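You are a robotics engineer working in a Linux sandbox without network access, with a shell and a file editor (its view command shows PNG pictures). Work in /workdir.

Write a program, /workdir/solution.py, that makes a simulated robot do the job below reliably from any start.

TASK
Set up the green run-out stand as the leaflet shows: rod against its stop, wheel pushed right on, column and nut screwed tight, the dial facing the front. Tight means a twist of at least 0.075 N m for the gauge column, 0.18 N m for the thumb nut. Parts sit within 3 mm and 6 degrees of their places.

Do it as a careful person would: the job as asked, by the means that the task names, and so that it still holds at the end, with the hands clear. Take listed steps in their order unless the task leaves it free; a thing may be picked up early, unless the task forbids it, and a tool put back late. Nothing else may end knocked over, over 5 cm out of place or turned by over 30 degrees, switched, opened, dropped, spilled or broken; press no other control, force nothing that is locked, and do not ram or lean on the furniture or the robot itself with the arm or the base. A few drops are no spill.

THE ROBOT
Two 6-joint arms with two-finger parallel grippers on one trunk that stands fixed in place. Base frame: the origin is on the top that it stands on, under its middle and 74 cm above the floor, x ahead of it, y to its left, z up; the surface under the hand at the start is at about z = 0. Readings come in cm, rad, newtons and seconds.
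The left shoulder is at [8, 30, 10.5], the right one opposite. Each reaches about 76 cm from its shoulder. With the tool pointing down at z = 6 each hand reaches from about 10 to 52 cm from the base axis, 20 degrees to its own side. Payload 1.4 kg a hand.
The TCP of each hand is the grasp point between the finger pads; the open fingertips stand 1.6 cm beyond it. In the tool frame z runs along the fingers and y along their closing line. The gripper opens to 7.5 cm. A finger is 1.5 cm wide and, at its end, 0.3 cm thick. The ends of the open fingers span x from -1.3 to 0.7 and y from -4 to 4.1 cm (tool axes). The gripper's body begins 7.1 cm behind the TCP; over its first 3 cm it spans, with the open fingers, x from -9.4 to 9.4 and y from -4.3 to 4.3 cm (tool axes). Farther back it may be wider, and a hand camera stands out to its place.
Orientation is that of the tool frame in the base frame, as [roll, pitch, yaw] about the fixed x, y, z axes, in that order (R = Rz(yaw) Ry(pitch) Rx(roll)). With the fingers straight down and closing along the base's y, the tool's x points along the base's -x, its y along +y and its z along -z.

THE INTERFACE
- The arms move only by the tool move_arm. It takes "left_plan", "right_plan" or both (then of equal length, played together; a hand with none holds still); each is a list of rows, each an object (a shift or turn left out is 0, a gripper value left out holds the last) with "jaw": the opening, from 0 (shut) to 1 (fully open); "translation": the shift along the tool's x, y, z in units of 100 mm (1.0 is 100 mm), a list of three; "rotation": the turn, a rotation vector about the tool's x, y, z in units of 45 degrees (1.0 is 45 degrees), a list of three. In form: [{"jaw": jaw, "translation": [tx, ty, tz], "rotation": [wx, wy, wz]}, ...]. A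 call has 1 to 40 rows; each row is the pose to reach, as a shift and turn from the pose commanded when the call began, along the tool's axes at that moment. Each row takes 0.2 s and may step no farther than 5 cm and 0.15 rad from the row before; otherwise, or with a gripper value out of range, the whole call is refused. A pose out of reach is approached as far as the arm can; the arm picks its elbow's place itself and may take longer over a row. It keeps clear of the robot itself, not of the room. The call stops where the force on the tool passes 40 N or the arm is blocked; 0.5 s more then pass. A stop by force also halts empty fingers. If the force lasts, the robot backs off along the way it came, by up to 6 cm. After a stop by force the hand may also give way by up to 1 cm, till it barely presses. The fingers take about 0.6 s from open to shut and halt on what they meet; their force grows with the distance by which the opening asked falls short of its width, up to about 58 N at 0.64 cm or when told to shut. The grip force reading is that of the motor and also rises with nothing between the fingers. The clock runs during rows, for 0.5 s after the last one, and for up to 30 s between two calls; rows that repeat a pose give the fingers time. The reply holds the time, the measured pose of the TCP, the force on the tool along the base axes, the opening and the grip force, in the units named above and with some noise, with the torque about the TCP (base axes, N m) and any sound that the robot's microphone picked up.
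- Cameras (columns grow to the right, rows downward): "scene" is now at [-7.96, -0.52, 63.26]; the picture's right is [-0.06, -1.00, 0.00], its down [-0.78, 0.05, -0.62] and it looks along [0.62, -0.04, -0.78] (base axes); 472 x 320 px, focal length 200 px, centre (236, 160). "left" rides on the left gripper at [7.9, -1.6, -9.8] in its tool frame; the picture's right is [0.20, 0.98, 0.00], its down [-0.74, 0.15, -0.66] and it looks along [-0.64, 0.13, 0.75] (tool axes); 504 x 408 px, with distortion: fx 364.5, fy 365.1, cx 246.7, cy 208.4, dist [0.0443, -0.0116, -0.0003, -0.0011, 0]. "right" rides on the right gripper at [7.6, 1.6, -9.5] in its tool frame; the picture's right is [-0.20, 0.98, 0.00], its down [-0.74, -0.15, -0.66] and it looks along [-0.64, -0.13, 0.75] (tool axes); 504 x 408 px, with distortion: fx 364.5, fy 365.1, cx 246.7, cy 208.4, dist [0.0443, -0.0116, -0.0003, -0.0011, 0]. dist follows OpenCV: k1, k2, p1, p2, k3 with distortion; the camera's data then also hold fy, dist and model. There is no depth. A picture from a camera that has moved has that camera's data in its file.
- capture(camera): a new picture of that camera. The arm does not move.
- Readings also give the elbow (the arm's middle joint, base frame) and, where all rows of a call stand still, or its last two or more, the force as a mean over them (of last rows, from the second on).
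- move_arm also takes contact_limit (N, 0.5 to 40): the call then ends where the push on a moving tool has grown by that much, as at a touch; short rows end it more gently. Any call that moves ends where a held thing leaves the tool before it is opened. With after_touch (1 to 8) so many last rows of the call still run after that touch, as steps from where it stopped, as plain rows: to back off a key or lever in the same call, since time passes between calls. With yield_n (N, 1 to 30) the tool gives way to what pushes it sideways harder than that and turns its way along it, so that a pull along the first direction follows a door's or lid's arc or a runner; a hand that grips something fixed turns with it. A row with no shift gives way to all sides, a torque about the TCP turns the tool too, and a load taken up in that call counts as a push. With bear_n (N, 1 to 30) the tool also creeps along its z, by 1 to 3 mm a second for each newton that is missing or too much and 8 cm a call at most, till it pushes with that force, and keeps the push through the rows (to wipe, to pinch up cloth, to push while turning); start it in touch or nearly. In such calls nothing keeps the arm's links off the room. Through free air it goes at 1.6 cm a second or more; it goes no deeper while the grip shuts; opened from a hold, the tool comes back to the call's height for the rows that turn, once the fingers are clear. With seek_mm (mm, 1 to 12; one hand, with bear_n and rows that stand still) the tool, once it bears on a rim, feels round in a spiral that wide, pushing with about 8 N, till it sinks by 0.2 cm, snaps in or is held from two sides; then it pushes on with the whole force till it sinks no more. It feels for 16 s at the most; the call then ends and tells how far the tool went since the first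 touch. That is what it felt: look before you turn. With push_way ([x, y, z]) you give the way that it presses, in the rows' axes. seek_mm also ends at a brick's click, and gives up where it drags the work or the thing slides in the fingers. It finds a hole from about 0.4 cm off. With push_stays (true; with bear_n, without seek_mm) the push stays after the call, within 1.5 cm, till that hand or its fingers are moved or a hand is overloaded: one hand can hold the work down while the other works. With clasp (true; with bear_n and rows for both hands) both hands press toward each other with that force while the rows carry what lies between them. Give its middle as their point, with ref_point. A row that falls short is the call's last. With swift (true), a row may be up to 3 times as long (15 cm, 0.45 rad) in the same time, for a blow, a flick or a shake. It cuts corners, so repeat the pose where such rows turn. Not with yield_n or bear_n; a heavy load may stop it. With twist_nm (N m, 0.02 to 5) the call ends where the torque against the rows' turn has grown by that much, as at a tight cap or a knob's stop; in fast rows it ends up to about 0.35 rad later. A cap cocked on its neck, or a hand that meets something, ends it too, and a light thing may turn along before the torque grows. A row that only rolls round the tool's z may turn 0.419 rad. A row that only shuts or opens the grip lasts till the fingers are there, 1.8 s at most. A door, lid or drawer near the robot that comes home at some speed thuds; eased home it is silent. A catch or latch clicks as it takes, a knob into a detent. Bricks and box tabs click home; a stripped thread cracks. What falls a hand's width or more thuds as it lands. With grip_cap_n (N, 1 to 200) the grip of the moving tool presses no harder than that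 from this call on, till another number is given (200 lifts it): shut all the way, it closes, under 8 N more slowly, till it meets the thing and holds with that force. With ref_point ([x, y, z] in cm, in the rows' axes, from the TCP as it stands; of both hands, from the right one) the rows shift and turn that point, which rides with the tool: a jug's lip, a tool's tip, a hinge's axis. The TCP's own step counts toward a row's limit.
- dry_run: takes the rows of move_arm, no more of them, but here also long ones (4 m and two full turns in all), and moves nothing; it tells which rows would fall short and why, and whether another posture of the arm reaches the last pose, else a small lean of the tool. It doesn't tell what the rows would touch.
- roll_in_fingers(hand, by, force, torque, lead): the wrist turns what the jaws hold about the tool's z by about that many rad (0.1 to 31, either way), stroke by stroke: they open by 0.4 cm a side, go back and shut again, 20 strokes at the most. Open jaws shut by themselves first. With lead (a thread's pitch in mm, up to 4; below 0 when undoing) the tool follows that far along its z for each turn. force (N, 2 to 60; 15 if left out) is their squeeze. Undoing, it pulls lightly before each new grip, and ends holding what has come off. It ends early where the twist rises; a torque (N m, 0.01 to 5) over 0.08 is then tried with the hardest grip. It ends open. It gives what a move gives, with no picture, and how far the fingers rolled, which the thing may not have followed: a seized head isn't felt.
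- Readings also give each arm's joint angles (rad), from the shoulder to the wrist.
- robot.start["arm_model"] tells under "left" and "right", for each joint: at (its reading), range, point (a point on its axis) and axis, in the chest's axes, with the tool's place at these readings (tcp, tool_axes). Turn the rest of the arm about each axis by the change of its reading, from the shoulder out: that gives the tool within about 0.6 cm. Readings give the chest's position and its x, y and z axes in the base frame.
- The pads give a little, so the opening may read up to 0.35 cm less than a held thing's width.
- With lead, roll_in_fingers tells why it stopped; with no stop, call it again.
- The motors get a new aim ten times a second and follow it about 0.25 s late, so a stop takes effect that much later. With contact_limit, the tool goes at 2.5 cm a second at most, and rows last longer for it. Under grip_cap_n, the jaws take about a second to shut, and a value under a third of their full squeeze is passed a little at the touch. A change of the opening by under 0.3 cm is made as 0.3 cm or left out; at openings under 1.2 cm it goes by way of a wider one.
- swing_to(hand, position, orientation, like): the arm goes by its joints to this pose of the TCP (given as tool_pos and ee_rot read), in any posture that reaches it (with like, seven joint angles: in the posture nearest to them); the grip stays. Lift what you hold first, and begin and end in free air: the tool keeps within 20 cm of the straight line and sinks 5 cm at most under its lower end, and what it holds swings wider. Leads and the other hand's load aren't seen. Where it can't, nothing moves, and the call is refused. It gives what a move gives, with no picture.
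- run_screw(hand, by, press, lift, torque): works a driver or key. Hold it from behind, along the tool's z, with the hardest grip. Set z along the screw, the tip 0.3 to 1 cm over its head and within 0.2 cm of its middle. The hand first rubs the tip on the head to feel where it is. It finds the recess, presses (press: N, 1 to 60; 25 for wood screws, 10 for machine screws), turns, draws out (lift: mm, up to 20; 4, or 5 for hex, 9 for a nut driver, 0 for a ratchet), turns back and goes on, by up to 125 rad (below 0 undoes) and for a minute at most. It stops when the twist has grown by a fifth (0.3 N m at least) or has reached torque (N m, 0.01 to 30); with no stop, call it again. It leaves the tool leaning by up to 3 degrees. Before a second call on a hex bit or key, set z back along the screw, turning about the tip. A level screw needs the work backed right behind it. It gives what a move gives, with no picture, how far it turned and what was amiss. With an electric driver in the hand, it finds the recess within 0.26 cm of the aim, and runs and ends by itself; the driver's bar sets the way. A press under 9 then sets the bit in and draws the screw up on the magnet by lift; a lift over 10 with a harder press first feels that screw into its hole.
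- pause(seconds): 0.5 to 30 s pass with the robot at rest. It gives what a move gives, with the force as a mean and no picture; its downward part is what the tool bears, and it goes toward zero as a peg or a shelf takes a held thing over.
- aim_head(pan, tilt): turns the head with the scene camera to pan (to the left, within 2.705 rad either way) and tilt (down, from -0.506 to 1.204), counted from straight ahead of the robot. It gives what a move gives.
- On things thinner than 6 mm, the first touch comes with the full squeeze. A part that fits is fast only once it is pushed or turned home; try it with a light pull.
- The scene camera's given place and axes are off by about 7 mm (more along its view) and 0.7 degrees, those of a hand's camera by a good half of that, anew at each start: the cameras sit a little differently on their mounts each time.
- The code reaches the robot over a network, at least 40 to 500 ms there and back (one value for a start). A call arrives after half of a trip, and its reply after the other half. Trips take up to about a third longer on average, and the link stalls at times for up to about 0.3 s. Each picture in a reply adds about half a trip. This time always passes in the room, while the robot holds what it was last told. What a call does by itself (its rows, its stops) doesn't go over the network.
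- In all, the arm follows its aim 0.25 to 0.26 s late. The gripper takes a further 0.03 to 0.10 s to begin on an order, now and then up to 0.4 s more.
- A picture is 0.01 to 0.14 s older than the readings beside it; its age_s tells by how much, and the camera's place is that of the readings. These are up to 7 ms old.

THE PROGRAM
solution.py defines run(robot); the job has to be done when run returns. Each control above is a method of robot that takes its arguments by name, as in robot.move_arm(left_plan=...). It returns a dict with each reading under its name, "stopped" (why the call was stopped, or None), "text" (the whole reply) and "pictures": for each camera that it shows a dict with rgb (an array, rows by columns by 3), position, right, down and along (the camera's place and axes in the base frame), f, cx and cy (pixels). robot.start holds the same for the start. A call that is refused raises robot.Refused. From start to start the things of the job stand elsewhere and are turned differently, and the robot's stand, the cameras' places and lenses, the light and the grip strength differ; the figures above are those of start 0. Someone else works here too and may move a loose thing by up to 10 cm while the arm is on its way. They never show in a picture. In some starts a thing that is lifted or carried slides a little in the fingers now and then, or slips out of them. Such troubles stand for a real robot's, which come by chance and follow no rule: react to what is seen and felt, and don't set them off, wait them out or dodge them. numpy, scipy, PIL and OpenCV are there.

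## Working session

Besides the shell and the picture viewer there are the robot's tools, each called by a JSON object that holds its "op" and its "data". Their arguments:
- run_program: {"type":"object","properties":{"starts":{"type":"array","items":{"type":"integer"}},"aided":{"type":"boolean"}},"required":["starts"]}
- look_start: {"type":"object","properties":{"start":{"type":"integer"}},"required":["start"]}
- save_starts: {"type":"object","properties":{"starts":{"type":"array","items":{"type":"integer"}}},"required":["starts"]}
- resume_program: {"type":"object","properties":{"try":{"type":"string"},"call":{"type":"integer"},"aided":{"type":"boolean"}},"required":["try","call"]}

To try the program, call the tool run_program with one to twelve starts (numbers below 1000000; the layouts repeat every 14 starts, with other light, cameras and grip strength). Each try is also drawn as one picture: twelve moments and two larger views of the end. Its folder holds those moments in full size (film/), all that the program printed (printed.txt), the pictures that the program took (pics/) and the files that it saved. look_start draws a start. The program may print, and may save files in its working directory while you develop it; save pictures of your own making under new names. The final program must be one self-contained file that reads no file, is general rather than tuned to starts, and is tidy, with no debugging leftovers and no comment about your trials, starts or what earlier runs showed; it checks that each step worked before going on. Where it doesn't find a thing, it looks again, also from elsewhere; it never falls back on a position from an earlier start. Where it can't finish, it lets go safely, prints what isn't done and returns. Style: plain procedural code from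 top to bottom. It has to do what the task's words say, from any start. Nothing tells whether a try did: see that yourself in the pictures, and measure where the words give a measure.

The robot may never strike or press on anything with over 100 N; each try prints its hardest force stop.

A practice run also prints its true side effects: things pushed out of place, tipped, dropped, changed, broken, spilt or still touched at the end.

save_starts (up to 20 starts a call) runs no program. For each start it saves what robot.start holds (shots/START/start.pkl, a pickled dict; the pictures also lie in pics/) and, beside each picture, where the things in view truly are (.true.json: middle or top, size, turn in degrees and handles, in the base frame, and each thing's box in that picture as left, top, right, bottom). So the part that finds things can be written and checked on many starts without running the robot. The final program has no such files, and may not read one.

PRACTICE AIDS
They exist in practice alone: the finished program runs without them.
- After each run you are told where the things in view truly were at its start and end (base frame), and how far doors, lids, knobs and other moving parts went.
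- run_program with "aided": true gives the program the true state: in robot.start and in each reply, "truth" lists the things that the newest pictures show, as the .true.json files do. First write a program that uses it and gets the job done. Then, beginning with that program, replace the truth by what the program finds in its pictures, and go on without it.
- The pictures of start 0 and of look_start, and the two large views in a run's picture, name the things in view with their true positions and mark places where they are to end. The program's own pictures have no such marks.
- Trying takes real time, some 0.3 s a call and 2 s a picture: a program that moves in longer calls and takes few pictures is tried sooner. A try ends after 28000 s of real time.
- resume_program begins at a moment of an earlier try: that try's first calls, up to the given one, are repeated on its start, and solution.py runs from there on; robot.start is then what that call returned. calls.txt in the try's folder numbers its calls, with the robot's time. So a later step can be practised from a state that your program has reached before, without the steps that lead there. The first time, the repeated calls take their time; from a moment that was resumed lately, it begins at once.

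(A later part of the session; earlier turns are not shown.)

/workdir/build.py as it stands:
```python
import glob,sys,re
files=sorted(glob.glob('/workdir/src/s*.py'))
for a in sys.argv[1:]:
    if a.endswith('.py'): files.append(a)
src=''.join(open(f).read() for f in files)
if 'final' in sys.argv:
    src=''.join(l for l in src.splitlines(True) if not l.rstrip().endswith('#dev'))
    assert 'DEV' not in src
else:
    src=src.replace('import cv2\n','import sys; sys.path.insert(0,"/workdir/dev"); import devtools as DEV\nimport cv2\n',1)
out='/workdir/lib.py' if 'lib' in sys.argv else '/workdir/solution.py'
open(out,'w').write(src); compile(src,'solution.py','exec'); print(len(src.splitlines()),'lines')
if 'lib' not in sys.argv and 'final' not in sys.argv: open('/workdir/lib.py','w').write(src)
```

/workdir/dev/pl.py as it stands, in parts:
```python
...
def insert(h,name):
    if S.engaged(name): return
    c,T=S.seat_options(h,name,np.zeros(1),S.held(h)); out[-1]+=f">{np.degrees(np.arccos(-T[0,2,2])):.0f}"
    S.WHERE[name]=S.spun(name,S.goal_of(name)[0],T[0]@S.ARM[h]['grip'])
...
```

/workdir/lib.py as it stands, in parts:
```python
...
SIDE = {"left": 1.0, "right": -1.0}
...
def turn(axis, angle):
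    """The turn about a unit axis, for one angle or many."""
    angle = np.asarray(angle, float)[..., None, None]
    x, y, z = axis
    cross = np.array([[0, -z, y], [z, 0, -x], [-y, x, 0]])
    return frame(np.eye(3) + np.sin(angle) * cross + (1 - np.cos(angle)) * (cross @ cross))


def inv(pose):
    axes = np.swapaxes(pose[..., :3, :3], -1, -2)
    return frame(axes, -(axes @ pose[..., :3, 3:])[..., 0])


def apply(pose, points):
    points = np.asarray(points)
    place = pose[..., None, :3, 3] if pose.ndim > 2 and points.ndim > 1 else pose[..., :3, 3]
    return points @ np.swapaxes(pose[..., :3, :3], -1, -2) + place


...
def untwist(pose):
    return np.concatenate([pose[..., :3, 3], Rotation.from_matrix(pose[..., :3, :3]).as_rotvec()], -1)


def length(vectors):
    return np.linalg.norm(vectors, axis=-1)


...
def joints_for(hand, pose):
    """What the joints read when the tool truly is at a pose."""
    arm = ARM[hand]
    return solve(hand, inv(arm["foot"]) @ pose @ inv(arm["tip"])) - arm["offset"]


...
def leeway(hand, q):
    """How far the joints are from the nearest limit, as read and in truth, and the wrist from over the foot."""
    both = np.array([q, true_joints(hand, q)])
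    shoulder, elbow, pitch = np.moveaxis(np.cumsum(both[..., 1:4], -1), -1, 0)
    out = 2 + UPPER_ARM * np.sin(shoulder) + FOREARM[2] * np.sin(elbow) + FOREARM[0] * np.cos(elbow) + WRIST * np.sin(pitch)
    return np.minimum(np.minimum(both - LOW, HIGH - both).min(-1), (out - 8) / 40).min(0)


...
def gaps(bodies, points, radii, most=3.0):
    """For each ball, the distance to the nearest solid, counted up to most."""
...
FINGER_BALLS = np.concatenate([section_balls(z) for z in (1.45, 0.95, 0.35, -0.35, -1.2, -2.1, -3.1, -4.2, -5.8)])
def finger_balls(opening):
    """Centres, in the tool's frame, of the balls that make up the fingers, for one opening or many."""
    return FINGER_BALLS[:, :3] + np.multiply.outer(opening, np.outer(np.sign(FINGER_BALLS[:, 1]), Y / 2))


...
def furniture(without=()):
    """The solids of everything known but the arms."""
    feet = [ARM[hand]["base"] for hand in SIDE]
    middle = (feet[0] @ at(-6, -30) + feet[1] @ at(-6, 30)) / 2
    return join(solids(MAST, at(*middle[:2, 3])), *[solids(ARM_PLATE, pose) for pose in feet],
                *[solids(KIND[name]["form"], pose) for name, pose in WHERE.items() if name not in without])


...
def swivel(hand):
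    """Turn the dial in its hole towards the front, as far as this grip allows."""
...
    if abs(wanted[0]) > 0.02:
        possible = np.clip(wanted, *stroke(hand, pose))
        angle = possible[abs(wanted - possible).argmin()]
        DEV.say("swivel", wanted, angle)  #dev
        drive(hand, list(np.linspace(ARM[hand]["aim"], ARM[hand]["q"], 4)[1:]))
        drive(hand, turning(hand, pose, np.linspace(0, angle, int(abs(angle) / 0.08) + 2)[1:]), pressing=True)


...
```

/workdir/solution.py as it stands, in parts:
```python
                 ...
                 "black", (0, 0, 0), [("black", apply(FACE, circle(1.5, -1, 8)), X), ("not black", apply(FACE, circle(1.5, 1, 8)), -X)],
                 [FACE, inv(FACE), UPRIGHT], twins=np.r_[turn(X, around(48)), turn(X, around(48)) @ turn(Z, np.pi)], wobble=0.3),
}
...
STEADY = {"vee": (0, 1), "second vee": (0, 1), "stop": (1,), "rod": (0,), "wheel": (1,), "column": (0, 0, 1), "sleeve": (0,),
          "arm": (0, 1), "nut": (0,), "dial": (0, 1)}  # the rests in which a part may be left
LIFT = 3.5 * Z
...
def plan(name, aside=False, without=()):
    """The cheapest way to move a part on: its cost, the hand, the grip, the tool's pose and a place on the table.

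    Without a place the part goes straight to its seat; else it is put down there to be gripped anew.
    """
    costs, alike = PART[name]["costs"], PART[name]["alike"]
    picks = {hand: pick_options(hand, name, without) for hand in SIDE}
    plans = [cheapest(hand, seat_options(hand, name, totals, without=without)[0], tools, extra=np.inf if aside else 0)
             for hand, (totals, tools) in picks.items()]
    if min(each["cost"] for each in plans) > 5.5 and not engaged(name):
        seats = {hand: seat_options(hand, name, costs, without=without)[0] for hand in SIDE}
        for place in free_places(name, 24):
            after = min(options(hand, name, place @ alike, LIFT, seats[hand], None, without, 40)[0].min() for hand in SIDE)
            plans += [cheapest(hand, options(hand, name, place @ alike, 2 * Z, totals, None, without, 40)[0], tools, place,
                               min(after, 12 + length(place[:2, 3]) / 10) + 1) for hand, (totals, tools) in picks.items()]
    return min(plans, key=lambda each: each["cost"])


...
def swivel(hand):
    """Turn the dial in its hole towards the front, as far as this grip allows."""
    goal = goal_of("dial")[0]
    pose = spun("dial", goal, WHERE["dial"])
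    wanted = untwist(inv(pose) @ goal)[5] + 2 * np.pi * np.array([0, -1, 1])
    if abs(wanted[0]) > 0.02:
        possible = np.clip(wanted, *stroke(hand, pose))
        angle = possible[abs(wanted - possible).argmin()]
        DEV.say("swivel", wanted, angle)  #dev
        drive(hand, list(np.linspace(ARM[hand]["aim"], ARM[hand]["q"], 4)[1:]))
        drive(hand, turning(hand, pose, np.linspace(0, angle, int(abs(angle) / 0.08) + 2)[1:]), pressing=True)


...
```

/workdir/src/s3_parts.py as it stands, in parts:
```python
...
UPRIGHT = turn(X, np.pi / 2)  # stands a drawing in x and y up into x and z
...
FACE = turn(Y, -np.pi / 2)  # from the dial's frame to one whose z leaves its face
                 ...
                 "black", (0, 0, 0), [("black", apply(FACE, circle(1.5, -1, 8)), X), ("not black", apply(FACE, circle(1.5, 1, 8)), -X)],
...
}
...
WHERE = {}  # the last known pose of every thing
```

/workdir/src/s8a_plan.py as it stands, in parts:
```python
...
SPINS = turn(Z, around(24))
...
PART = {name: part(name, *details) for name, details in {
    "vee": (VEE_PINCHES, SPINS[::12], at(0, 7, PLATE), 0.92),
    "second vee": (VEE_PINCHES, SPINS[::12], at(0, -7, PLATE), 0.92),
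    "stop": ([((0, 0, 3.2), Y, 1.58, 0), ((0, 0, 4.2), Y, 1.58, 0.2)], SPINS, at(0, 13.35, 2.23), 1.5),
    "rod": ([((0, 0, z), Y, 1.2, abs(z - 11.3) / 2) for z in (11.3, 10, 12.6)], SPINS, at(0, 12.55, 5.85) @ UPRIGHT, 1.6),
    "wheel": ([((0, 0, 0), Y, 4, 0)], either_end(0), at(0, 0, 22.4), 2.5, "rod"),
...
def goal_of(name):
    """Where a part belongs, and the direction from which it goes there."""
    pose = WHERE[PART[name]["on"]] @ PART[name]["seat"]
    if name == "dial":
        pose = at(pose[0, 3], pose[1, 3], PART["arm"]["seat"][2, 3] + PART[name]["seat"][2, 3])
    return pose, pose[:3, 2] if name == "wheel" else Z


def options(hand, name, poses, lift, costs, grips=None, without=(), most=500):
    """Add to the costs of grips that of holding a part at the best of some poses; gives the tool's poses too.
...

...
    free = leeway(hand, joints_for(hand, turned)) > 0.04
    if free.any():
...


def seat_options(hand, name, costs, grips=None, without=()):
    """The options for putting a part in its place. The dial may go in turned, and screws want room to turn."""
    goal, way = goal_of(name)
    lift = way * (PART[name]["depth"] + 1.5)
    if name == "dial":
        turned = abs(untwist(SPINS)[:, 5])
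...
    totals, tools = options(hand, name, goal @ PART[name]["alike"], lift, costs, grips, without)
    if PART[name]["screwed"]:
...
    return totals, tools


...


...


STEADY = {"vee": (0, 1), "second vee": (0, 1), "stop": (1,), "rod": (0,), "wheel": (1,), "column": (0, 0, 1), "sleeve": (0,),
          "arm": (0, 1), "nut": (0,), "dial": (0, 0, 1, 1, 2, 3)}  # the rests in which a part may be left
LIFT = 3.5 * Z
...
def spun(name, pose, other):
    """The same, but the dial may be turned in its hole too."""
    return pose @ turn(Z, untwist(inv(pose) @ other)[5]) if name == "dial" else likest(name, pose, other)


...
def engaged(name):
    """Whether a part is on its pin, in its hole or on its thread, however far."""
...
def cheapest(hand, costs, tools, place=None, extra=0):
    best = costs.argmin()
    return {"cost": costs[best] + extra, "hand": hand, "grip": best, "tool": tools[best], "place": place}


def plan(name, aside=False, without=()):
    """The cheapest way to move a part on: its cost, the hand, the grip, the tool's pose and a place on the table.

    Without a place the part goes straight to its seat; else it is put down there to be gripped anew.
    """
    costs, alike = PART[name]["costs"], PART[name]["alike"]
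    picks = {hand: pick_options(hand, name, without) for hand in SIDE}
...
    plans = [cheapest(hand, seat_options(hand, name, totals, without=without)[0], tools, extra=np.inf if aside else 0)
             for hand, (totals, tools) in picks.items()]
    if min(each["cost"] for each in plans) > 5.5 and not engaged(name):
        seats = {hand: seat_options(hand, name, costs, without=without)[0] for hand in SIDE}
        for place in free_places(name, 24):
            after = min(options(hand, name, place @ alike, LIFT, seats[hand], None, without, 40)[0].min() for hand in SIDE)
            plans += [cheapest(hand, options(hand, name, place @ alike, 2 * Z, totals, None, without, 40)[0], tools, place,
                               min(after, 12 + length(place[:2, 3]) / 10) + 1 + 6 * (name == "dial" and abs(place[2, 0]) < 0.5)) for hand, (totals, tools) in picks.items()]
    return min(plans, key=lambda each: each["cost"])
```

```bash
cd /workdir && export OMP_NUM_THREADS=1 OPENBLAS_NUM_THREADS=1 && python - <<'E'
import sys; sys.path.insert(0,'tmp'); from sub import sub
s=open('src/s8a_plan.py').read()
a=s.index('def seat_options('); b=s.index('STEADY = ')
s=s[:a]+'''def spins(hand, name, tools, widths, without):
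    """How far the tool can turn round a part's seat from each of some poses, clockwise and back."""
    goal = goal_of(name)[0]
    turned = goal @ SPINS @ inv(goal) @ tools[:, None]
    free = leeway(hand, joints_for(hand, turned)) > 0.04
    if free.any():
        fingers = apply(turned[free], finger_balls(widths + 1)[np.nonzero(free)[0]])
        free[free] = gaps(furniture((name, *without)), fingers, FINGER_BALLS[:, 3], 0.5).min(1) > 0.05
    return np.array([-np.cumprod(free[:, :0:-1], 1).sum(1), np.cumprod(free[:, 1:], 1).sum(1)]) * 2 * np.pi / len(SPINS)


def seat_options(hand, name, costs, grips=None, without=()):
    """The options for putting a part in its place. The dial may go in turned, and screws want room to turn."""
    goal, way = goal_of(name)
    lift = way * (PART[name]["depth"] + 1.5)
    if name == "dial":
        turned = abs(untwist(SPINS)[:, 5])
        return options(hand, name, goal @ SPINS, lift, costs[:, None] + 0.6 * (turned + (turned > 0)), grips, without, 1200)
    totals, tools = options(hand, name, goal @ PART[name]["alike"], lift, costs, grips, without)
    if PART[name]["screwed"]:
        some, widths = np.isfinite(totals), grips[1] if grips else PART[name]["widths"]
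        least, most = spins(hand, name, tools[some], widths[some], without)
        totals[some] += 12 * (1 + tools[some, 2, 2]) + 4 / (most - least + 0.25) - 2
    return totals, tools


def swivel_costs(hand, costs, tools):
    """Add to the costs of grips on the dial in its hole for what they would leave it off the front."""
    some, wanted = np.isfinite(costs), to_front()[:, None]
    left = abs(wanted - np.clip(wanted, *spins(hand, "dial", tools[some], PART["dial"]["widths"][some], ()))).min(0)
    costs[some] += 3 * left
    return costs


def to_front():
    """The turns that would make the dial face the front, the shortest first."""
    return untwist(inv(WHERE["dial"]) @ goal_of("dial")[0])[5] + 2 * np.pi * np.array([0, -1, 1])


'''+s[b:]
open('src/s8a_plan.py','w').write(s)
sub('s8a','''    plans = [cheapest(hand, seat_options(''','''    if name == "dial" and engaged(name):
        return min((cheapest(hand, swivel_costs(hand, *picks[hand]), picks[hand][1]) for hand in SIDE), key=lambda each: each["cost"])
    plans = [cheapest(hand, seat_options(''')
sub('s8b','''    goal = goal_of("dial")[0]
    pose = spun("dial", goal, WHERE["dial"])
    wanted = untwist(inv(pose) @ goal)[5] + 2 * np.pi * np.array([0, -1, 1])
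''','''    pose, wanted = spun("dial", goal_of("dial")[0], WHERE["dial"]), to_front()
''')
sub('s3','[FACE, inv(FACE), UPRIGHT], twins','[FACE, inv(FACE), turn(X, 1.23), turn(X, -1.23)], twins')
sub('s8a','"dial": (0, 1)}','"dial": (0, 0, 1, 1, 2, 3)}')
sub('s8a','''min(after, 12 + length(place[:2, 3]) / 10) + 1)''','''min(after, 12 + length(place[:2, 3]) / 10) + 1 + 6 * (name == "dial" and abs(place[2, 0]) < 0.5))''')
E
python build.py lib; (python dev/pl.py 9 4 12 0 3 > tmp/p1.txt 2>&1 &  python dev/pl.py 9 13 8 2 7 > tmp/p2.txt 2>&1; wait); cat tmp/p1.txt tmp/p2.txt | sed 's/ vee.*nut/ .. nut/'
```

```text
1934 lines
9 .. nut:r3.6/20>20s2.8 dia:l18.4/42+ dia:l3.4/10>60t1.6/0.4 dia:r0.8/30t1.2/1.2 22s
4 .. nut:r2.7/10>10s4.0 dia:r6.3/10>81t2.4/0.1 dia:r1.0/30t2.3/2.3 21s
12 .. nut:l2.6/10>10s4.0 dia:l7.1/10>80t2.6/0.0 dia:l1.1/20t2.6/2.6 25s
0 dia:r9.0/10+ .. nut:r3.4/20>20s3.0 dia:r4.5/30>60t1.3/0.4 dia:r0.7/30t1.0/1.0 34s
3 .. nut:r3.6/20>20s2.9 dia:r14.4/18+ dia:l3.3/30>60t0.0/0.0 27s
9 .. nut:r3.6/20>20s2.8 dia:l18.4/42+ dia:l3.4/10>60t1.6/0.4 dia:r0.8/30t1.2/1.2 20s
13 .. nut:r3.4/20>20s2.9 dia:r6.1/20>75t1.3/0.2 dia:r0.7/30t1.2/1.2 18s
8 .. nut:l3.8/20>20s2.6 dia:l4.5/40>54t-1.0/-0.4 dia:l0.8/30t-0.6/-0.6 21s
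2 .. nut:l3.6/20>20s3.2 dia:r5.0/30>63t0.8/0.1 dia:l0.7/20t0.7/0.7 28s
7 .. nut:l3.6/20>20s2.8 dia:r3.1/20>70t0.0/0.0 30s
```

```bash
cd /workdir; ls; ls src dev tmp; wc -l src/*.py; cat build.py; free -m
```

```text
build.py
dev
lib.py
pics
runs
shots
solution.py
src
start0
tmp
dev:
__pycache__
ba.py
data.py
det.py
devtools.py
err3.py
err4.py
err5.py
errmodel.py
errmodel2.py
fingba.py
harness.py
kin.py
main_close.py
main_r.py
main_x1.py
main_x2.py
main_x3.py
main_x4.py
main_x5.py
main_x6.py
main_x7.py
main_x8.py
main_x9.py
parts0.py
pl.py
standba.py
state.py
trackall.py
truestand.py
vis.py

src:
s1_frames.py
s2_shapes.py
s3_parts.py
s4_vision.py
s5_motion.py
s6_calibrate.py
s7_find.py
s8a_plan.py
s8b_handle.py
s9_main.py

tmp:
B.pkl
a.png
b.png
ba_arm.png
ba_board.png
ba_column.png
ba_cradle.png
ba_dial.png
ba_nut.png
ba_rod.png
ba_sleeve.png
ba_stop.png
ba_vee.png
ba_wheel.png
cal.pkl
cl.py
crop.py
det0.pkl
det1.pkl
det10.pkl
det11.pkl
det12.pkl
det13.pkl
det2.pkl
det3.pkl
det4.pkl
det5.pkl
det6.pkl
det7.pkl
det8.pkl
det9.pkl
dv.py
fing.pkl
fing.py
fing2.py
fo.py
leaf.py
leaf0.png
leaf1.png
lg.sh
m0.png
m1.png
m2.png
m3.png
mm.py
mont.py
o1
o2
ov.py
p1.txt
p2.txt
resume.txt
sh.py
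sm.py
stand.pkl
sub.py
t.py
t1.py
t2.py
  164 src/s1_frames.py
  180 src/s2_shapes.py
   91 src/s3_parts.py
  177 src/s4_vision.py
  228 src/s5_motion.py
  215 src/s6_calibrate.py
  157 src/s7_find.py
  231 src/s8a_plan.py
  352 src/s8b_handle.py
  138 src/s9_main.py
 1933 total
import glob,sys,re
files=sorted(glob.glob('/workdir/src/s*.py'))
for a in sys.argv[1:]:
    if a.endswith('.py'): files.append(a)
src=''.join(open(f).read() for f in files)
if 'final' in sys.argv:
    src=''.join(l for l in src.splitlines(True) if not l.rstrip().endswith('#dev'))
    assert 'DEV' not in src
else:
    src=src.replace('import cv2\n','import sys; sys.path.insert(0,"/workdir/dev"); import devtools as DEV\nimport cv2\n',1)
out='/workdir/lib.py' if 'lib' in sys.argv else '/workdir/solution.py'
open(out,'w').write(src); compile(src,'solution.py','exec'); print(len(src.splitlines()),'lines')
if 'lib' not in sys.argv and 'final' not in sys.argv: open('/workdir/lib.py','w').write(src)
               total        used        free      shared  buff/cache   available
Mem:            3984         256        3812          13          79        3728
Swap:              0           0           0
```

```bash
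cd /workdir; cat src/s1*.py src/s2*.py src/s3*.py
```

```text
"""Set up the run-out stand as its leaflet shows.

The hand cameras find the stand, and the stand then serves as the target that
calibrates both arms. Every part is found by matching its edges, picked up, measured
in the hand, steered onto its seat under both cameras and checked there.

Lengths are in cm. Poses are 4 x 4 matrices in the stand's frame: the origin is on
the table under the middle of the steel plate, x runs to the back, y to the left.
"""
import cv2
import numpy as np
from scipy.spatial import ConvexHull
from scipy.spatial.transform import Rotation

cv2.setNumThreads(1)
X, Y, Z = np.eye(3)
SAME = np.eye(4)
SIDE = {"left": 1.0, "right": -1.0}
OTHER = {"left": "right", "right": "left"}
RANDOM = np.random.default_rng(0)


class Trouble(Exception):
    """A step did not go as planned."""


# ---------------------------------------------------------------- poses

def frame(axes=np.eye(3), place=(0, 0, 0)):
    axes, place = np.asarray(axes, float), np.asarray(place, float)
    pose = np.zeros(np.broadcast_shapes(axes.shape[:-2], place.shape[:-1]) + (4, 4))
    pose[..., :3, :3], pose[..., :3, 3], pose[..., 3, 3] = axes, place, 1
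    return pose


def at(x, y, z=0):
    return frame(place=np.stack(np.broadcast_arrays(x, y, z), -1))


def turn(axis, angle):
    """The turn about a unit axis, for one angle or many."""
    angle = np.asarray(angle, float)[..., None, None]
    x, y, z = axis
    cross = np.array([[0, -z, y], [z, 0, -x], [-y, x, 0]])
    return frame(np.eye(3) + np.sin(angle) * cross + (1 - np.cos(angle)) * (cross @ cross))


def inv(pose):
    axes = np.swapaxes(pose[..., :3, :3], -1, -2)
    return frame(axes, -(axes @ pose[..., :3, 3:])[..., 0])


def apply(pose, points):
    points = np.asarray(points)
    place = pose[..., None, :3, 3] if pose.ndim > 2 and points.ndim > 1 else pose[..., :3, 3]
    return points @ np.swapaxes(pose[..., :3, :3], -1, -2) + place


def twist(step):
    """The pose that shifts by step[:3] and turns by the rotation vector step[3:]."""
    step = np.asarray(step, float)
    return frame(Rotation.from_rotvec(step[..., 3:6]).as_matrix(), step[..., :3])


def untwist(pose):
    return np.concatenate([pose[..., :3, 3], Rotation.from_matrix(pose[..., :3, :3]).as_rotvec()], -1)


def length(vectors):
    return np.linalg.norm(vectors, axis=-1)


def unit(vectors):
    return vectors / np.maximum(length(vectors), 1e-12)[..., None]


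def grid(*axes):
    return np.stack(np.meshgrid(*axes, indexing="ij"), -1).reshape(-1, len(axes))


def around(count):
    return np.arange(count) * 2 * np.pi / count


def between(start, end, count):
    """Poses on the straight way from start to end, the end included."""
    share = np.arange(1, count + 1)[:, None] / count
    return start @ twist(share * untwist(inv(start) @ end))


# ---------------------------------------------------------------- the arms' joints

LOW = np.array([-2.583, -1.536, 0.39, -1.536, 0.035, -2.059])
HIGH = np.array([3.019, 2.059, 3.054, 1.536, 3.107, 2.059])
UPPER_ARM, FOREARM, WRIST, TOOL = 26.4, (-6, 0, 24.5), 7.4, (4.4, 0, 16.63)
DOWN = frame(np.diag([-1.0, 1, -1]))

ARM = {}  # for each hand: its calibration, its last readings and what it holds


def chain(hand, q):
    """The frames of the links and of the tool, seen from the arm's foot."""
    side = SIDE[hand]
    links = [at(0, 0, 10.5) @ turn(Z, -side * q[..., 0])]
    for offset, axis, angle in (((2, 0, 0), Y, q[..., 1]), ((0, 0, UPPER_ARM), Y, q[..., 2]),
                                (FOREARM, Y, q[..., 3]), ((0, 0, WRIST), X, side * (np.pi / 2 - q[..., 4])),
                                ((0, 0, 0), Z, -side * q[..., 5])):
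        links.append(links[-1] @ at(*offset) @ turn(axis, angle))
    return links + [links[-1] @ at(*TOOL)]


def solve(hand, pose):
    """The joint angles for a tool pose seen from the arm's foot; a straight elbow if it is too far."""
    side = SIDE[hand]
    wrist = pose[..., :3, 3] - pose[..., :3, :3] @ np.array(TOOL) - (0, 0, 10.5)
    swing = np.arctan2(wrist[..., 1], wrist[..., 0])
    local = turn(Z, -swing) @ pose
    pitch = np.arctan2(local[..., 0, 2], local[..., 2, 2]) % (2 * np.pi)
    lean = -np.arcsin(np.clip(local[..., 1, 2], -1, 1))
    rest = turn(X, -lean) @ turn(Y, -pitch) @ local
    out = length(wrist[..., :2]) - 2 - WRIST * np.sin(pitch)
    up = wrist[..., 2] - WRIST * np.cos(pitch)
    first, second = UPPER_ARM, length(FOREARM)
    bend = np.arccos(np.clip((out ** 2 + up ** 2 - first ** 2 - second ** 2) / (2 * first * second), -1, 1))
    shoulder = np.arctan2(out, up) - np.arctan2(second * np.sin(bend), first + second * np.cos(bend))
    elbow = bend + np.arctan2(-FOREARM[0], FOREARM[2])
    return np.stack([-side * swing, shoulder, elbow, pitch - shoulder - elbow, np.pi / 2 - side * lean,
                     -side * np.arctan2(rest[..., 1, 0], rest[..., 0, 0])], -1)


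def foot(hand):
    return at(6, 30 * SIDE[hand])


def tool_at(hand, q):
    """Where the tool truly is when the joints read q."""
    arm = ARM[hand]
    return arm["foot"] @ chain(hand, q + arm["offset"])[-1] @ arm["tip"]


def joints_for(hand, pose):
    """What the joints read when the tool truly is at a pose."""
    arm = ARM[hand]
    return solve(hand, inv(arm["foot"]) @ pose @ inv(arm["tip"])) - arm["offset"]


def true_joints(hand, q):
    """How the arm stands on its true base when the joints read q."""
    arm = ARM[hand]
    return solve(hand, inv(arm["base"]) @ arm["foot"] @ chain(hand, q + arm["offset"])[-1])


def leeway(hand, q):
    """How far the joints are from the nearest limit, as read and in truth, and the wrist from over the foot."""
    both = np.array([q, true_joints(hand, q)])
    shoulder, elbow, pitch = np.moveaxis(np.cumsum(both[..., 1:4], -1), -1, 0)
    out = 2 + UPPER_ARM * np.sin(shoulder) + FOREARM[2] * np.sin(elbow) + FOREARM[0] * np.cos(elbow) + WRIST * np.sin(pitch)
    return np.minimum(np.minimum(both - LOW, HIGH - both).min(-1), (out - 8) / 40).min(0)


def tool(hand):
    return tool_at(hand, ARM[hand]["q"])


# ---------------------------------------------------------------- shapes
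# A shape holds points on its edges with their directions, cones whose outlines
# depend on the viewpoint, and convex solids that hide things and are in the way.

def shape(points=(), directions=(), faces=np.zeros(6), cones=(), solids=(), pose=SAME):
    points = apply(pose, np.reshape(points, (-1, 3)))
    planes, bounds = [], []
    for corners in (apply(pose, solid) for solid in solids):
        sides = ConvexHull(corners).equations
        sides = sides[np.unique(sides.round(4) + 0, axis=0, return_index=True)[1]]
        planes.append(np.resize(sides, (20, 4)))
        middle = (corners.min(0) + corners.max(0)) / 2
        bounds.append([*middle, length(corners - middle).max()])
    cones = [[*apply(pose, z0 * Z), *apply(pose, z1 * Z), r0, r1] for r0, z0, r1, z1 in cones]
    return {"points": points, "directions": np.reshape(directions, (-1, 3)) @ pose[:3, :3].T,
            "faces": np.tile(faces, (len(points), 1)), "cones": np.reshape(cones, (-1, 8)),
            "planes": np.reshape(planes, (-1, 20, 4)), "bounds": np.reshape(bounds, (-1, 4))}


def join(*shapes):
    return {key: np.concatenate([each[key] for each in shapes]) for key in shapes[0]}


def solids(form, pose=SAME):
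    """The solids of a shape that stands at a pose."""
    return {"planes": form["planes"] @ inv(pose),
            "bounds": np.c_[apply(pose, form["bounds"][:, :3]), form["bounds"][:, 3]]}


def line(start, end, step=0.3, faces=np.zeros(6)):
    """A straight edge. Given the normals of its two faces, it counts only as an outline."""
    way = np.subtract(end, start)
    count = max(1, int(round(length(way), 1) / step + 0.01))
    return shape(start + np.outer((np.arange(count) + 0.5) / count, way), np.tile(unit(way), (count, 1)), faces)


def circle(radius, z, count):
    return apply(turn(Z, around(count)), (radius, 0, z))


def ring(radius, z, pose=SAME):
    count = int(np.clip(round(radius, 1) * 20 + 0.1, 12, 48))
    return shape(circle(radius, z, count), np.cross(Z, circle(1, 0, count)), pose=pose)


def lathe(profile, pose=SAME, smooth=()):
    """A turned body from (radius, z) pairs; those listed as smooth show no ring."""
    cones = [(*a, *b) for a, b in zip(profile, profile[1:]) if abs(a[1] - b[1]) > 1e-6]
    bodies = [np.r_[circle(0.98 * r0, z0, 16), circle(0.98 * r1, z1, 16)] for r0, z0, r1, z1 in cones
              if z1 - z0 > 1.1 * abs(r1 - r0)]
    rings = [ring(radius, z, pose) for i, (radius, z) in enumerate(profile) if i not in smooth]
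    return join(shape(cones=cones, solids=bodies, pose=pose), *rings)


def prism(outline, z0, z1, pose=SAME, step=0.3, pieces=(slice(None),)):
    """An outline drawn out along z; pieces name the corners of its convex parts."""
    low, high = (apply(pose, [(*corner, z) for corner in outline]) for z in (z0, z1))
    pairs = [*zip(low, np.roll(low, 1, 0)), *zip(high, np.roll(high, 1, 0)), *zip(low, high)]
    return join(shape(solids=[np.r_[low[i], high[i]] for i in pieces]), *[line(a, b, step) for a, b in pairs])


def box(x0, x1, y0, y1, z0, z1, pose=SAME, step=0.3):
    return prism([(x0, y0), (x1, y0), (x1, y1), (x0, y1)], z0, z1, pose, step)


def slab(x, half_x, half_y, height, chamfer):
    """A plate on the table with chamfered edges."""
    edges, corners = [], []
    for out, far, wide in ((X, half_x, half_y), (-X, half_x, half_y), (Y, half_y, half_x), (-Y, half_y, half_x)):
        along = np.cross(Z, out) * (wide - chamfer)
        for reach, z, faces in ((far - chamfer, height, np.r_[Z, out + Z]), (far, height - chamfer, np.r_[out + Z, out]),
                                (far, chamfer, np.r_[out, out - Z])):
            middle = x * X + reach * out + z * Z
            edges.append(line(middle - along, middle + along, 0.6, faces))
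            corners += [middle - along, middle + along]
    return join(shape(solids=[corners]), *edges)


def edges(form, eye):
    """Edge points and directions of a shape seen from eye (in the shape's frame), outlines included."""
    points, directions = [form["points"]], [form["directions"]]
    for cone in form["cones"]:
        low, high, (r0, r1) = cone[:3], cone[3:6], cone[6:]
        height, axis = length(high - low), unit(high - low)
        level = (eye - low) @ axis
        out = eye - low - level * axis
        near = np.clip((r0 + (r1 - r0) * level / height) / max(length(out), 1e-6), -1, 1)
        count = max(1, int(round(height, 1) / 0.25 + 0.01))
        for side in (1, -1):
            radial = near * unit(out) + side * np.sqrt(1 - near ** 2) * np.cross(axis, unit(out))
            start, end = low + r0 * radial, high + r1 * radial
            points.append(start + np.outer((np.arange(count) + 0.5) / count, end - start))
            directions.append(np.tile(unit(end - start), (count, 1)))
    return np.concatenate(points), np.concatenate(directions)


def hidden(bodies, eye, points, slack=0.1):
    """Which points lie behind more than a sliver of any solid."""
    ways, far = unit(points - eye), length(points - eye)
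    centres, radii = bodies["bounds"][:, :3] - eye, bodies["bounds"][:, 3]
    along = ways @ centres.T
    ray, body = np.nonzero(((centres ** 2).sum(1) - along ** 2 < radii ** 2) & (along - radii < far[:, None]))
    outside = (bodies["planes"] @ np.r_[eye, 1])[body]
    rate = np.einsum("nkj,nj->nk", bodies["planes"][body, :, :3], ways[ray])
    cross = -outside / np.where(np.abs(rate) < 1e-7, 1e-7, rate)
    enter = np.where(rate <= -1e-7, cross, 0).max(1, initial=0)
    leave = np.where(rate > -1e-7, cross, 1e9).min(1, initial=1e9)
    result = np.zeros(len(points), bool)
    result[ray[np.minimum(leave, far[ray]) - enter > slack]] = True
    return result


def gaps(bodies, points, radii, most=3.0):
    """For each ball, the distance to the nearest solid, counted up to most."""
    flat, sizes = points.reshape(-1, 3), np.broadcast_to(radii, points.shape[:-1]).ravel()
    result, squares = np.full(len(flat), most), (flat ** 2).sum(1)
    low, high = flat.min(0) - sizes.max() - most, flat.max(0) + sizes.max() + most
    for planes, (*centre, radius) in zip(bodies["planes"], bodies["bounds"]):
        if length(np.clip(centre, low, high) - centre) < radius:
            near = np.nonzero(squares - 2 * flat @ centre + np.dot(centre, centre) < (sizes + radius + most) ** 2)[0]
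            distance = (planes[:, :3] @ flat[near].T + planes[:, 3:]).max(0) - sizes[near]
            result[near] = np.minimum(result[near], distance)
    return result.reshape(points.shape[:-1])


# ---------------------------------------------------------------- the robot's body

OPEN, NARROW = 7.5, 0.6
# Sections of a finger: z, from x, to x, thickness.
FINGER = np.array([(1.6, -0.45, 0.59, 0.28), (0.16, -1.75, 0.6, 0.53), (-1.2, -2.97, 0.61, 0.76),
                   (-3.3, -5, 0.63, 1.65), (-5.2, -9.4, 0.7, 2.4), (-7.1, -9.4, 0.95, 2.4)])
FINGER_SOLID = shape(solids=[[(x, y, z) for z, x0, x1, thick in FINGER[i:i + 2] for x in (x0 - 0.1, x1 + 0.05)
                              for y in (-0.03, thick + 0.08)] for i in range(5)])
MIRROR = frame(np.diag([1.0, -1, 1]))
BALL_SIDES = unit(ConvexHull([np.roll((0, a, b * 1.618), k) for a in (1, -1) for b in (1, -1)
                              for k in range(3)]).equations[:, :3])
# Balls (x, y, z, radius) in the frames of the links; the last ones, in the left tool's frame.
LINK_BALLS = {0: [(0, 0, -8, 3.8), (1, 0, -1, 5)],
              1: [(0, 0, z, 4.3) for z in (5, 10.5, 16, 21.5)],
              2: [(0, 0, 0, 5.2)] + [(-6, 0, z, 3.8) for z in (2, 7, 12, 16.5, 21, 24.5)],
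              3: [(-2, 0, 3.7, 3.8), (-3, 0, 7.4, 3.8), (1, 0, 7.4, 3.8)],
              6: [(-4.4, 0, -12.5, 3.5), (0.5, 0, -11.5, 1.6), (3, -0.6, -12, 1.4), (5.5, -1.2, -12, 1.4)]
              + [(x, y, -9, 2.1) for x in (-7.5, -4.4, -1.2) for y in (-3.9, -1.3, 1.3, 3.9)]
              + [(x, y, z, 1.55) for x, z in ((9.4, -10), (7.8, -11.4)) for y in (-2.8, -0.7)]}
SHOULDER_BALLS, CAMERA_BALLS = 6, 4


def section_balls(z):
    x0, x1, thick = (np.interp(-z, -FINGER[:, 0], FINGER[:, i]) for i in (1, 2, 3))
    count = int((x1 - x0 - thick) / max(0.55, 0.75 * thick)) + 2
    return [(x, side * thick / 2, z, thick / 2) for x in np.linspace(x0 + thick / 2, x1 - thick / 2, count) for side in (1, -1)]


FINGER_BALLS = np.concatenate([section_balls(z) for z in (1.45, 0.95, 0.35, -0.35, -1.2, -2.1, -3.1, -4.2, -5.8)])


def finger_balls(opening):
    """Centres, in the tool's frame, of the balls that make up the fingers, for one opening or many."""
    return FINGER_BALLS[:, :3] + np.multiply.outer(opening, np.outer(np.sign(FINGER_BALLS[:, 1]), Y / 2))


def arm_balls(hand, q):
    """Centres and radii of the balls that make up an arm, without its fingers."""
    arm = ARM[hand]
    links = [arm["base"] @ link for link in chain(hand, true_joints(hand, q))]
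    links[6] = links[6] @ arm["tip"] @ (SAME if hand == "left" else MIRROR)
    centres = [apply(links[i], np.array(balls)[:, :3]) for i, balls in LINK_BALLS.items()]
    return np.concatenate(centres, -2), np.concatenate([np.array(balls)[:, 3] for balls in LINK_BALLS.values()])


def ball_solids(centres, radii):
    offsets = -centres @ BALL_SIDES.T - radii[:, None]
    return {"planes": np.dstack([np.broadcast_to(BALL_SIDES, (len(radii), 20, 3)), offsets]),
            "bounds": np.c_[centres, 1.26 * radii]}


def finger_solids(pose, opening):
    return join(*[solids(FINGER_SOLID, pose @ flip @ at(0, opening / 2)) for flip in (SAME, MIRROR)])


# ---------------------------------------------------------------- the things

PLATE = 2.2
DOWEL = [(0.29, PLATE), (0.29, PLATE + 0.8), (0.17, PLATE + 0.92)]
STAND_OUTLINE = join(slab(4, 9, 16.5, PLATE, 0.2),
                     *[line((3.4 * a, 10 * b, PLATE), (3.4 * b, -10 * a, PLATE), 0.4) for a in (1, -1) for b in (1, -1)])
STAND = join(STAND_OUTLINE,
             *[lathe(DOWEL, at(x, y), (1,)) for x in (-1.7, 1.7) for y in (-7, 7)],
             lathe([(1.02, PLATE), (1.02, PLATE + 1.53)], at(0, 13.35), (0,)),
             lathe([(0.36, PLATE), (0.36, PLATE + 1.12), (0.26, PLATE + 1.22)], at(7, 0), (1,)),
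             lathe([(0.29, PLATE), (0.29, PLATE + 8.9), (0.17, PLATE + 9.1)], at(11.6, 0), (1,)),
             *[join(ring(0.73, 2.25, at(x, y)), shape(solids=[np.r_[circle(0.6, PLATE, 6), circle(0.6, 2.8, 6)]], pose=at(x, y)))
               for x in (-3.9, 11.9) for y in (-15.4, 15.4)])
MAST = lathe([(5.8, 0), (5.8, 5), (4.2, 9), (4.2, 60)])
ARM_PLATE = box(-4, 4, -10.5, 10.5, 0, 0.3)
BEHIND_STAND = box(16, 45, -45, 45, 0, 28)  # kept clear until the leaflet has been found
UPRIGHT = turn(X, np.pi / 2)  # stands a drawing in x and y up into x and z
FLIP = turn(X, np.pi)


def vee(half, height, mouth, apex, thick, pose=SAME, foot=0.0):
    corners = [(half, foot), (half, height), (mouth, height), (0, apex), (-mouth, height), (-half, height), (-half, foot)]
    return prism(corners, -thick / 2, thick / 2, pose @ UPRIGHT, pieces=([0, 1, 2, 3, 6], [0, 3, 4, 5, 6]))


def frame_lines(y0, y1, v0, v1):
    """A rectangle on the leaflet's sloping face."""
    corners = apply(turn(Y, 0.524), [(0, y0, v0), (0, y1, v0), (0, y1, v1), (0, y0, v1)])
    return join(*[line(corners[i - 1], corners[i], 0.8) for i in range(4)])


def kind(form, colour, middle, skin, rests, step=0.3, twins=(), wobble=0.03, sure=0.5):
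    """What is known of a kind of thing.

    Its colour is strongest at middle. The skin lists a colour, points that have it and the way they face.
    Rests are the ways it can lie, step is how finely it is searched for, twins are poses that look alike,
    wobble is how far it may lean, and sure is the likeness that leaves no doubt.
    """
    points = np.concatenate([edges(form, 100 * eye)[0] for eye in np.eye(3) + 0.01])
    hull = points[np.unique((points / 0.5).round(), axis=0, return_index=True)[1]]
    rests = [at(0, 0, -apply(rest, points)[:, 2].min()) @ rest for rest in rests]
    return {"form": form, "hull": hull, "colour": colour, "middle": np.array(middle, float), "skin": skin,
            "rests": rests, "step": step, "twins": twins, "wobble": wobble, "sure": sure}


FACE = turn(Y, -np.pi / 2)  # from the dial's frame to one whose z leaves its face
VEE = kind(vee(2.8, 4.6, 1.8, 2.8, 2.6), "blue", (0, 0, 2),
           [("blue", grid([-2, -1, 1, 2], [-0.7, 0.7], [0.8, 2.4]), 0 * Z)],
           [SAME, UPRIGHT, turn(Y, np.pi / 2), FLIP])
KIND = {
    "stand": {"form": STAND},
    "unknown": {"form": BEHIND_STAND},
    "leaflet": kind(join(shape(solids=[[(x, y, z) for x, z in ((0.2, 0), (15.4, 26.3), (19.3, 0)) for y in (-21, 21)]]),
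                         frame_lines(-21, 21, 0.3, 30.3), frame_lines(-19.7, -10.5, 2.2, 7.2),
                         frame_lines(-10.1, 10.1, 1.05, 27.3), frame_lines(-20.2, 20.2, 9.75, 18.55)),
                    "green", (2.35, -15.1, 4.07), [("green", apply(turn(Y, 0.524), grid([0], [-11.5, -13, -17, -18.5], [5.5, 6.5])), 0 * Z)],
                    [SAME], step=0.6, wobble=0.005),
    "cradle": kind(join(slab(0, 6, 10, 1, 0.2), vee(2.4, 3.3, 1.9, 1.4, 2.4, at(-3.2, -4), 1),
                        *[vee(1.03, 3.15, 0.85, 2.3, 1.2, at(3.5, y), 1) for y in (-7, 7)]),
                   "pale", (0, 0, 1), [("pale", grid([-4, 0], [0, 4, 8], [1]), 0 * Z)], [SAME], step=0.7,
                   twins=[turn(Z, np.pi)], wobble=0.005, sure=0.32),
    "board": kind(join(slab(0, 6.5, 4, 1, 0.2), lathe([(1.05, 1), (1.05, 2.6)], at(-4, 0)), ring(0.6, 2.6, at(-4, 0)),
                       lathe([(0.95, 1), (0.95, 5.6)], at(3.5, 0)), ring(0.45, 5.6, at(3.5, 0))),
                  "pale", (0, 0, 1), [("pale", grid([-5, 0, 5], [-2.7, 2.7], [1]), 0 * Z)], [SAME], step=0.5,
                  twins=[turn(Z, np.pi)], wobble=0.005),
    "vee": VEE,
    "second vee": VEE,
    "stop": kind(lathe([(0.49, 0), (0.49, 1.5), (0.79, 1.5), (0.79, 4.9), (0.63, 5.1)]), "red", (0, 0, 3.3),
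                 [("red", grid([0], [0], [2, 2.6, 3.2, 3.8, 4.4]), 0 * Z)], [SAME, FLIP, UPRIGHT]),
    "rod": kind(lathe([(0.6, 0), (0.6, 21.5), (0.4, 21.5), (0.4, 23.8), (0.2, 24)], smooth=(3,)), "black", (0, 0, 22.8),
                [("black", grid([0], [0], [22, 22.5, 23, 23.5]), 0 * Z)], [UPRIGHT], step=0.4, twins=[at(0, 0, 24) @ FLIP], wobble=0.005),
    "wheel": kind(join(lathe([(2, -0.9), (2, 0.9)]), *[ring(radius, z) for radius in (0.52, 0.9) for z in (-0.9, 0.9)]),
                  "black", (0, 0, 0), [("black", circle(1.5, 0, 10), 0 * Z)], [UPRIGHT, SAME]),
    "column": kind(join(lathe([(1.3, 0), (1.3, 2.18), (0.6, 2.18), (0.6, 8.2), (0.38, 8.33), (0.38, 10.2)]), ring(0.4, 0)),
                   "clutter", (0, 0, 1.5), [], [SAME, turn(X, 1.685)], step=0.35, sure=0.42),
    "sleeve": kind(join(lathe([(1.28, 0), (1.28, 5)]), ring(0.63, 0), ring(0.63, 5)), "yellow", (0, 0, 2.5),
                   [("yellow", np.r_[circle(0.9, 1, 5), circle(0.9, 4, 5)], 0 * Z)], [SAME, UPRIGHT]),
    "arm": kind(join(box(-8.1, 6, -1.1, 1.1, 0, 1.4, step=0.45), *[ring(radius, z, at(x, 0)) for z in (0, 1.4)
                                                          for x, radius in ((-7, 0.42), (0, 0.63), (4.6, 0.34))]),
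                "orange", (-1.05, 0, 0.7), [("orange", grid([-7.8, -5, -3, 2, 3.5, 5.5], [-0.6, 0.6], [0.7]), 0 * Z)],
                [SAME, UPRIGHT], step=0.4, twins=[at(-2.1, 0) @ turn(Z, np.pi)], wobble=0.012),
    "nut": kind(join(lathe([(1.4, 0), (1.4, 1.6)]), ring(0.43, 0), ring(0.43, 1.6)), "yellow", (0, 0, 0.8),
                [("yellow", circle(0.95, 0.8, 8), 0 * Z)], [SAME, UPRIGHT]),
    "dial": kind(join(lathe([(2.43, -1), (2.6, -0.83), (2.6, 0.88)], FACE), ring(2.66, 1.02, FACE), lathe([(0.28, 2.6), (0.28, 3.4)], smooth=(0,)),
                      lathe([(0.15, -7.45), (0.15, -5.9), (0.39, -5.7), (0.39, -3.2), (0.7, -3.2), (0.7, -2.55)], smooth=(0, 1))),
                 "black", (0, 0, 0), [("black", apply(FACE, circle(1.5, -1, 8)), X), ("not black", apply(FACE, circle(1.5, 1, 8)), -X)],
                 [FACE, inv(FACE), turn(X, 1.23), turn(X, -1.23)], twins=np.r_[turn(X, around(48)), turn(X, around(48)) @ turn(Z, np.pi)], wobble=0.3),
}
FIXTURES = ("leaflet", "cradle", "board")
HOMES = {"rod": ("cradle", at(3.5, 12, 3.2) @ UPRIGHT), "wheel": ("cradle", at(-3.2, -4, 4.2) @ UPRIGHT)}
WHERE = {}  # the last known pose of every thing
```

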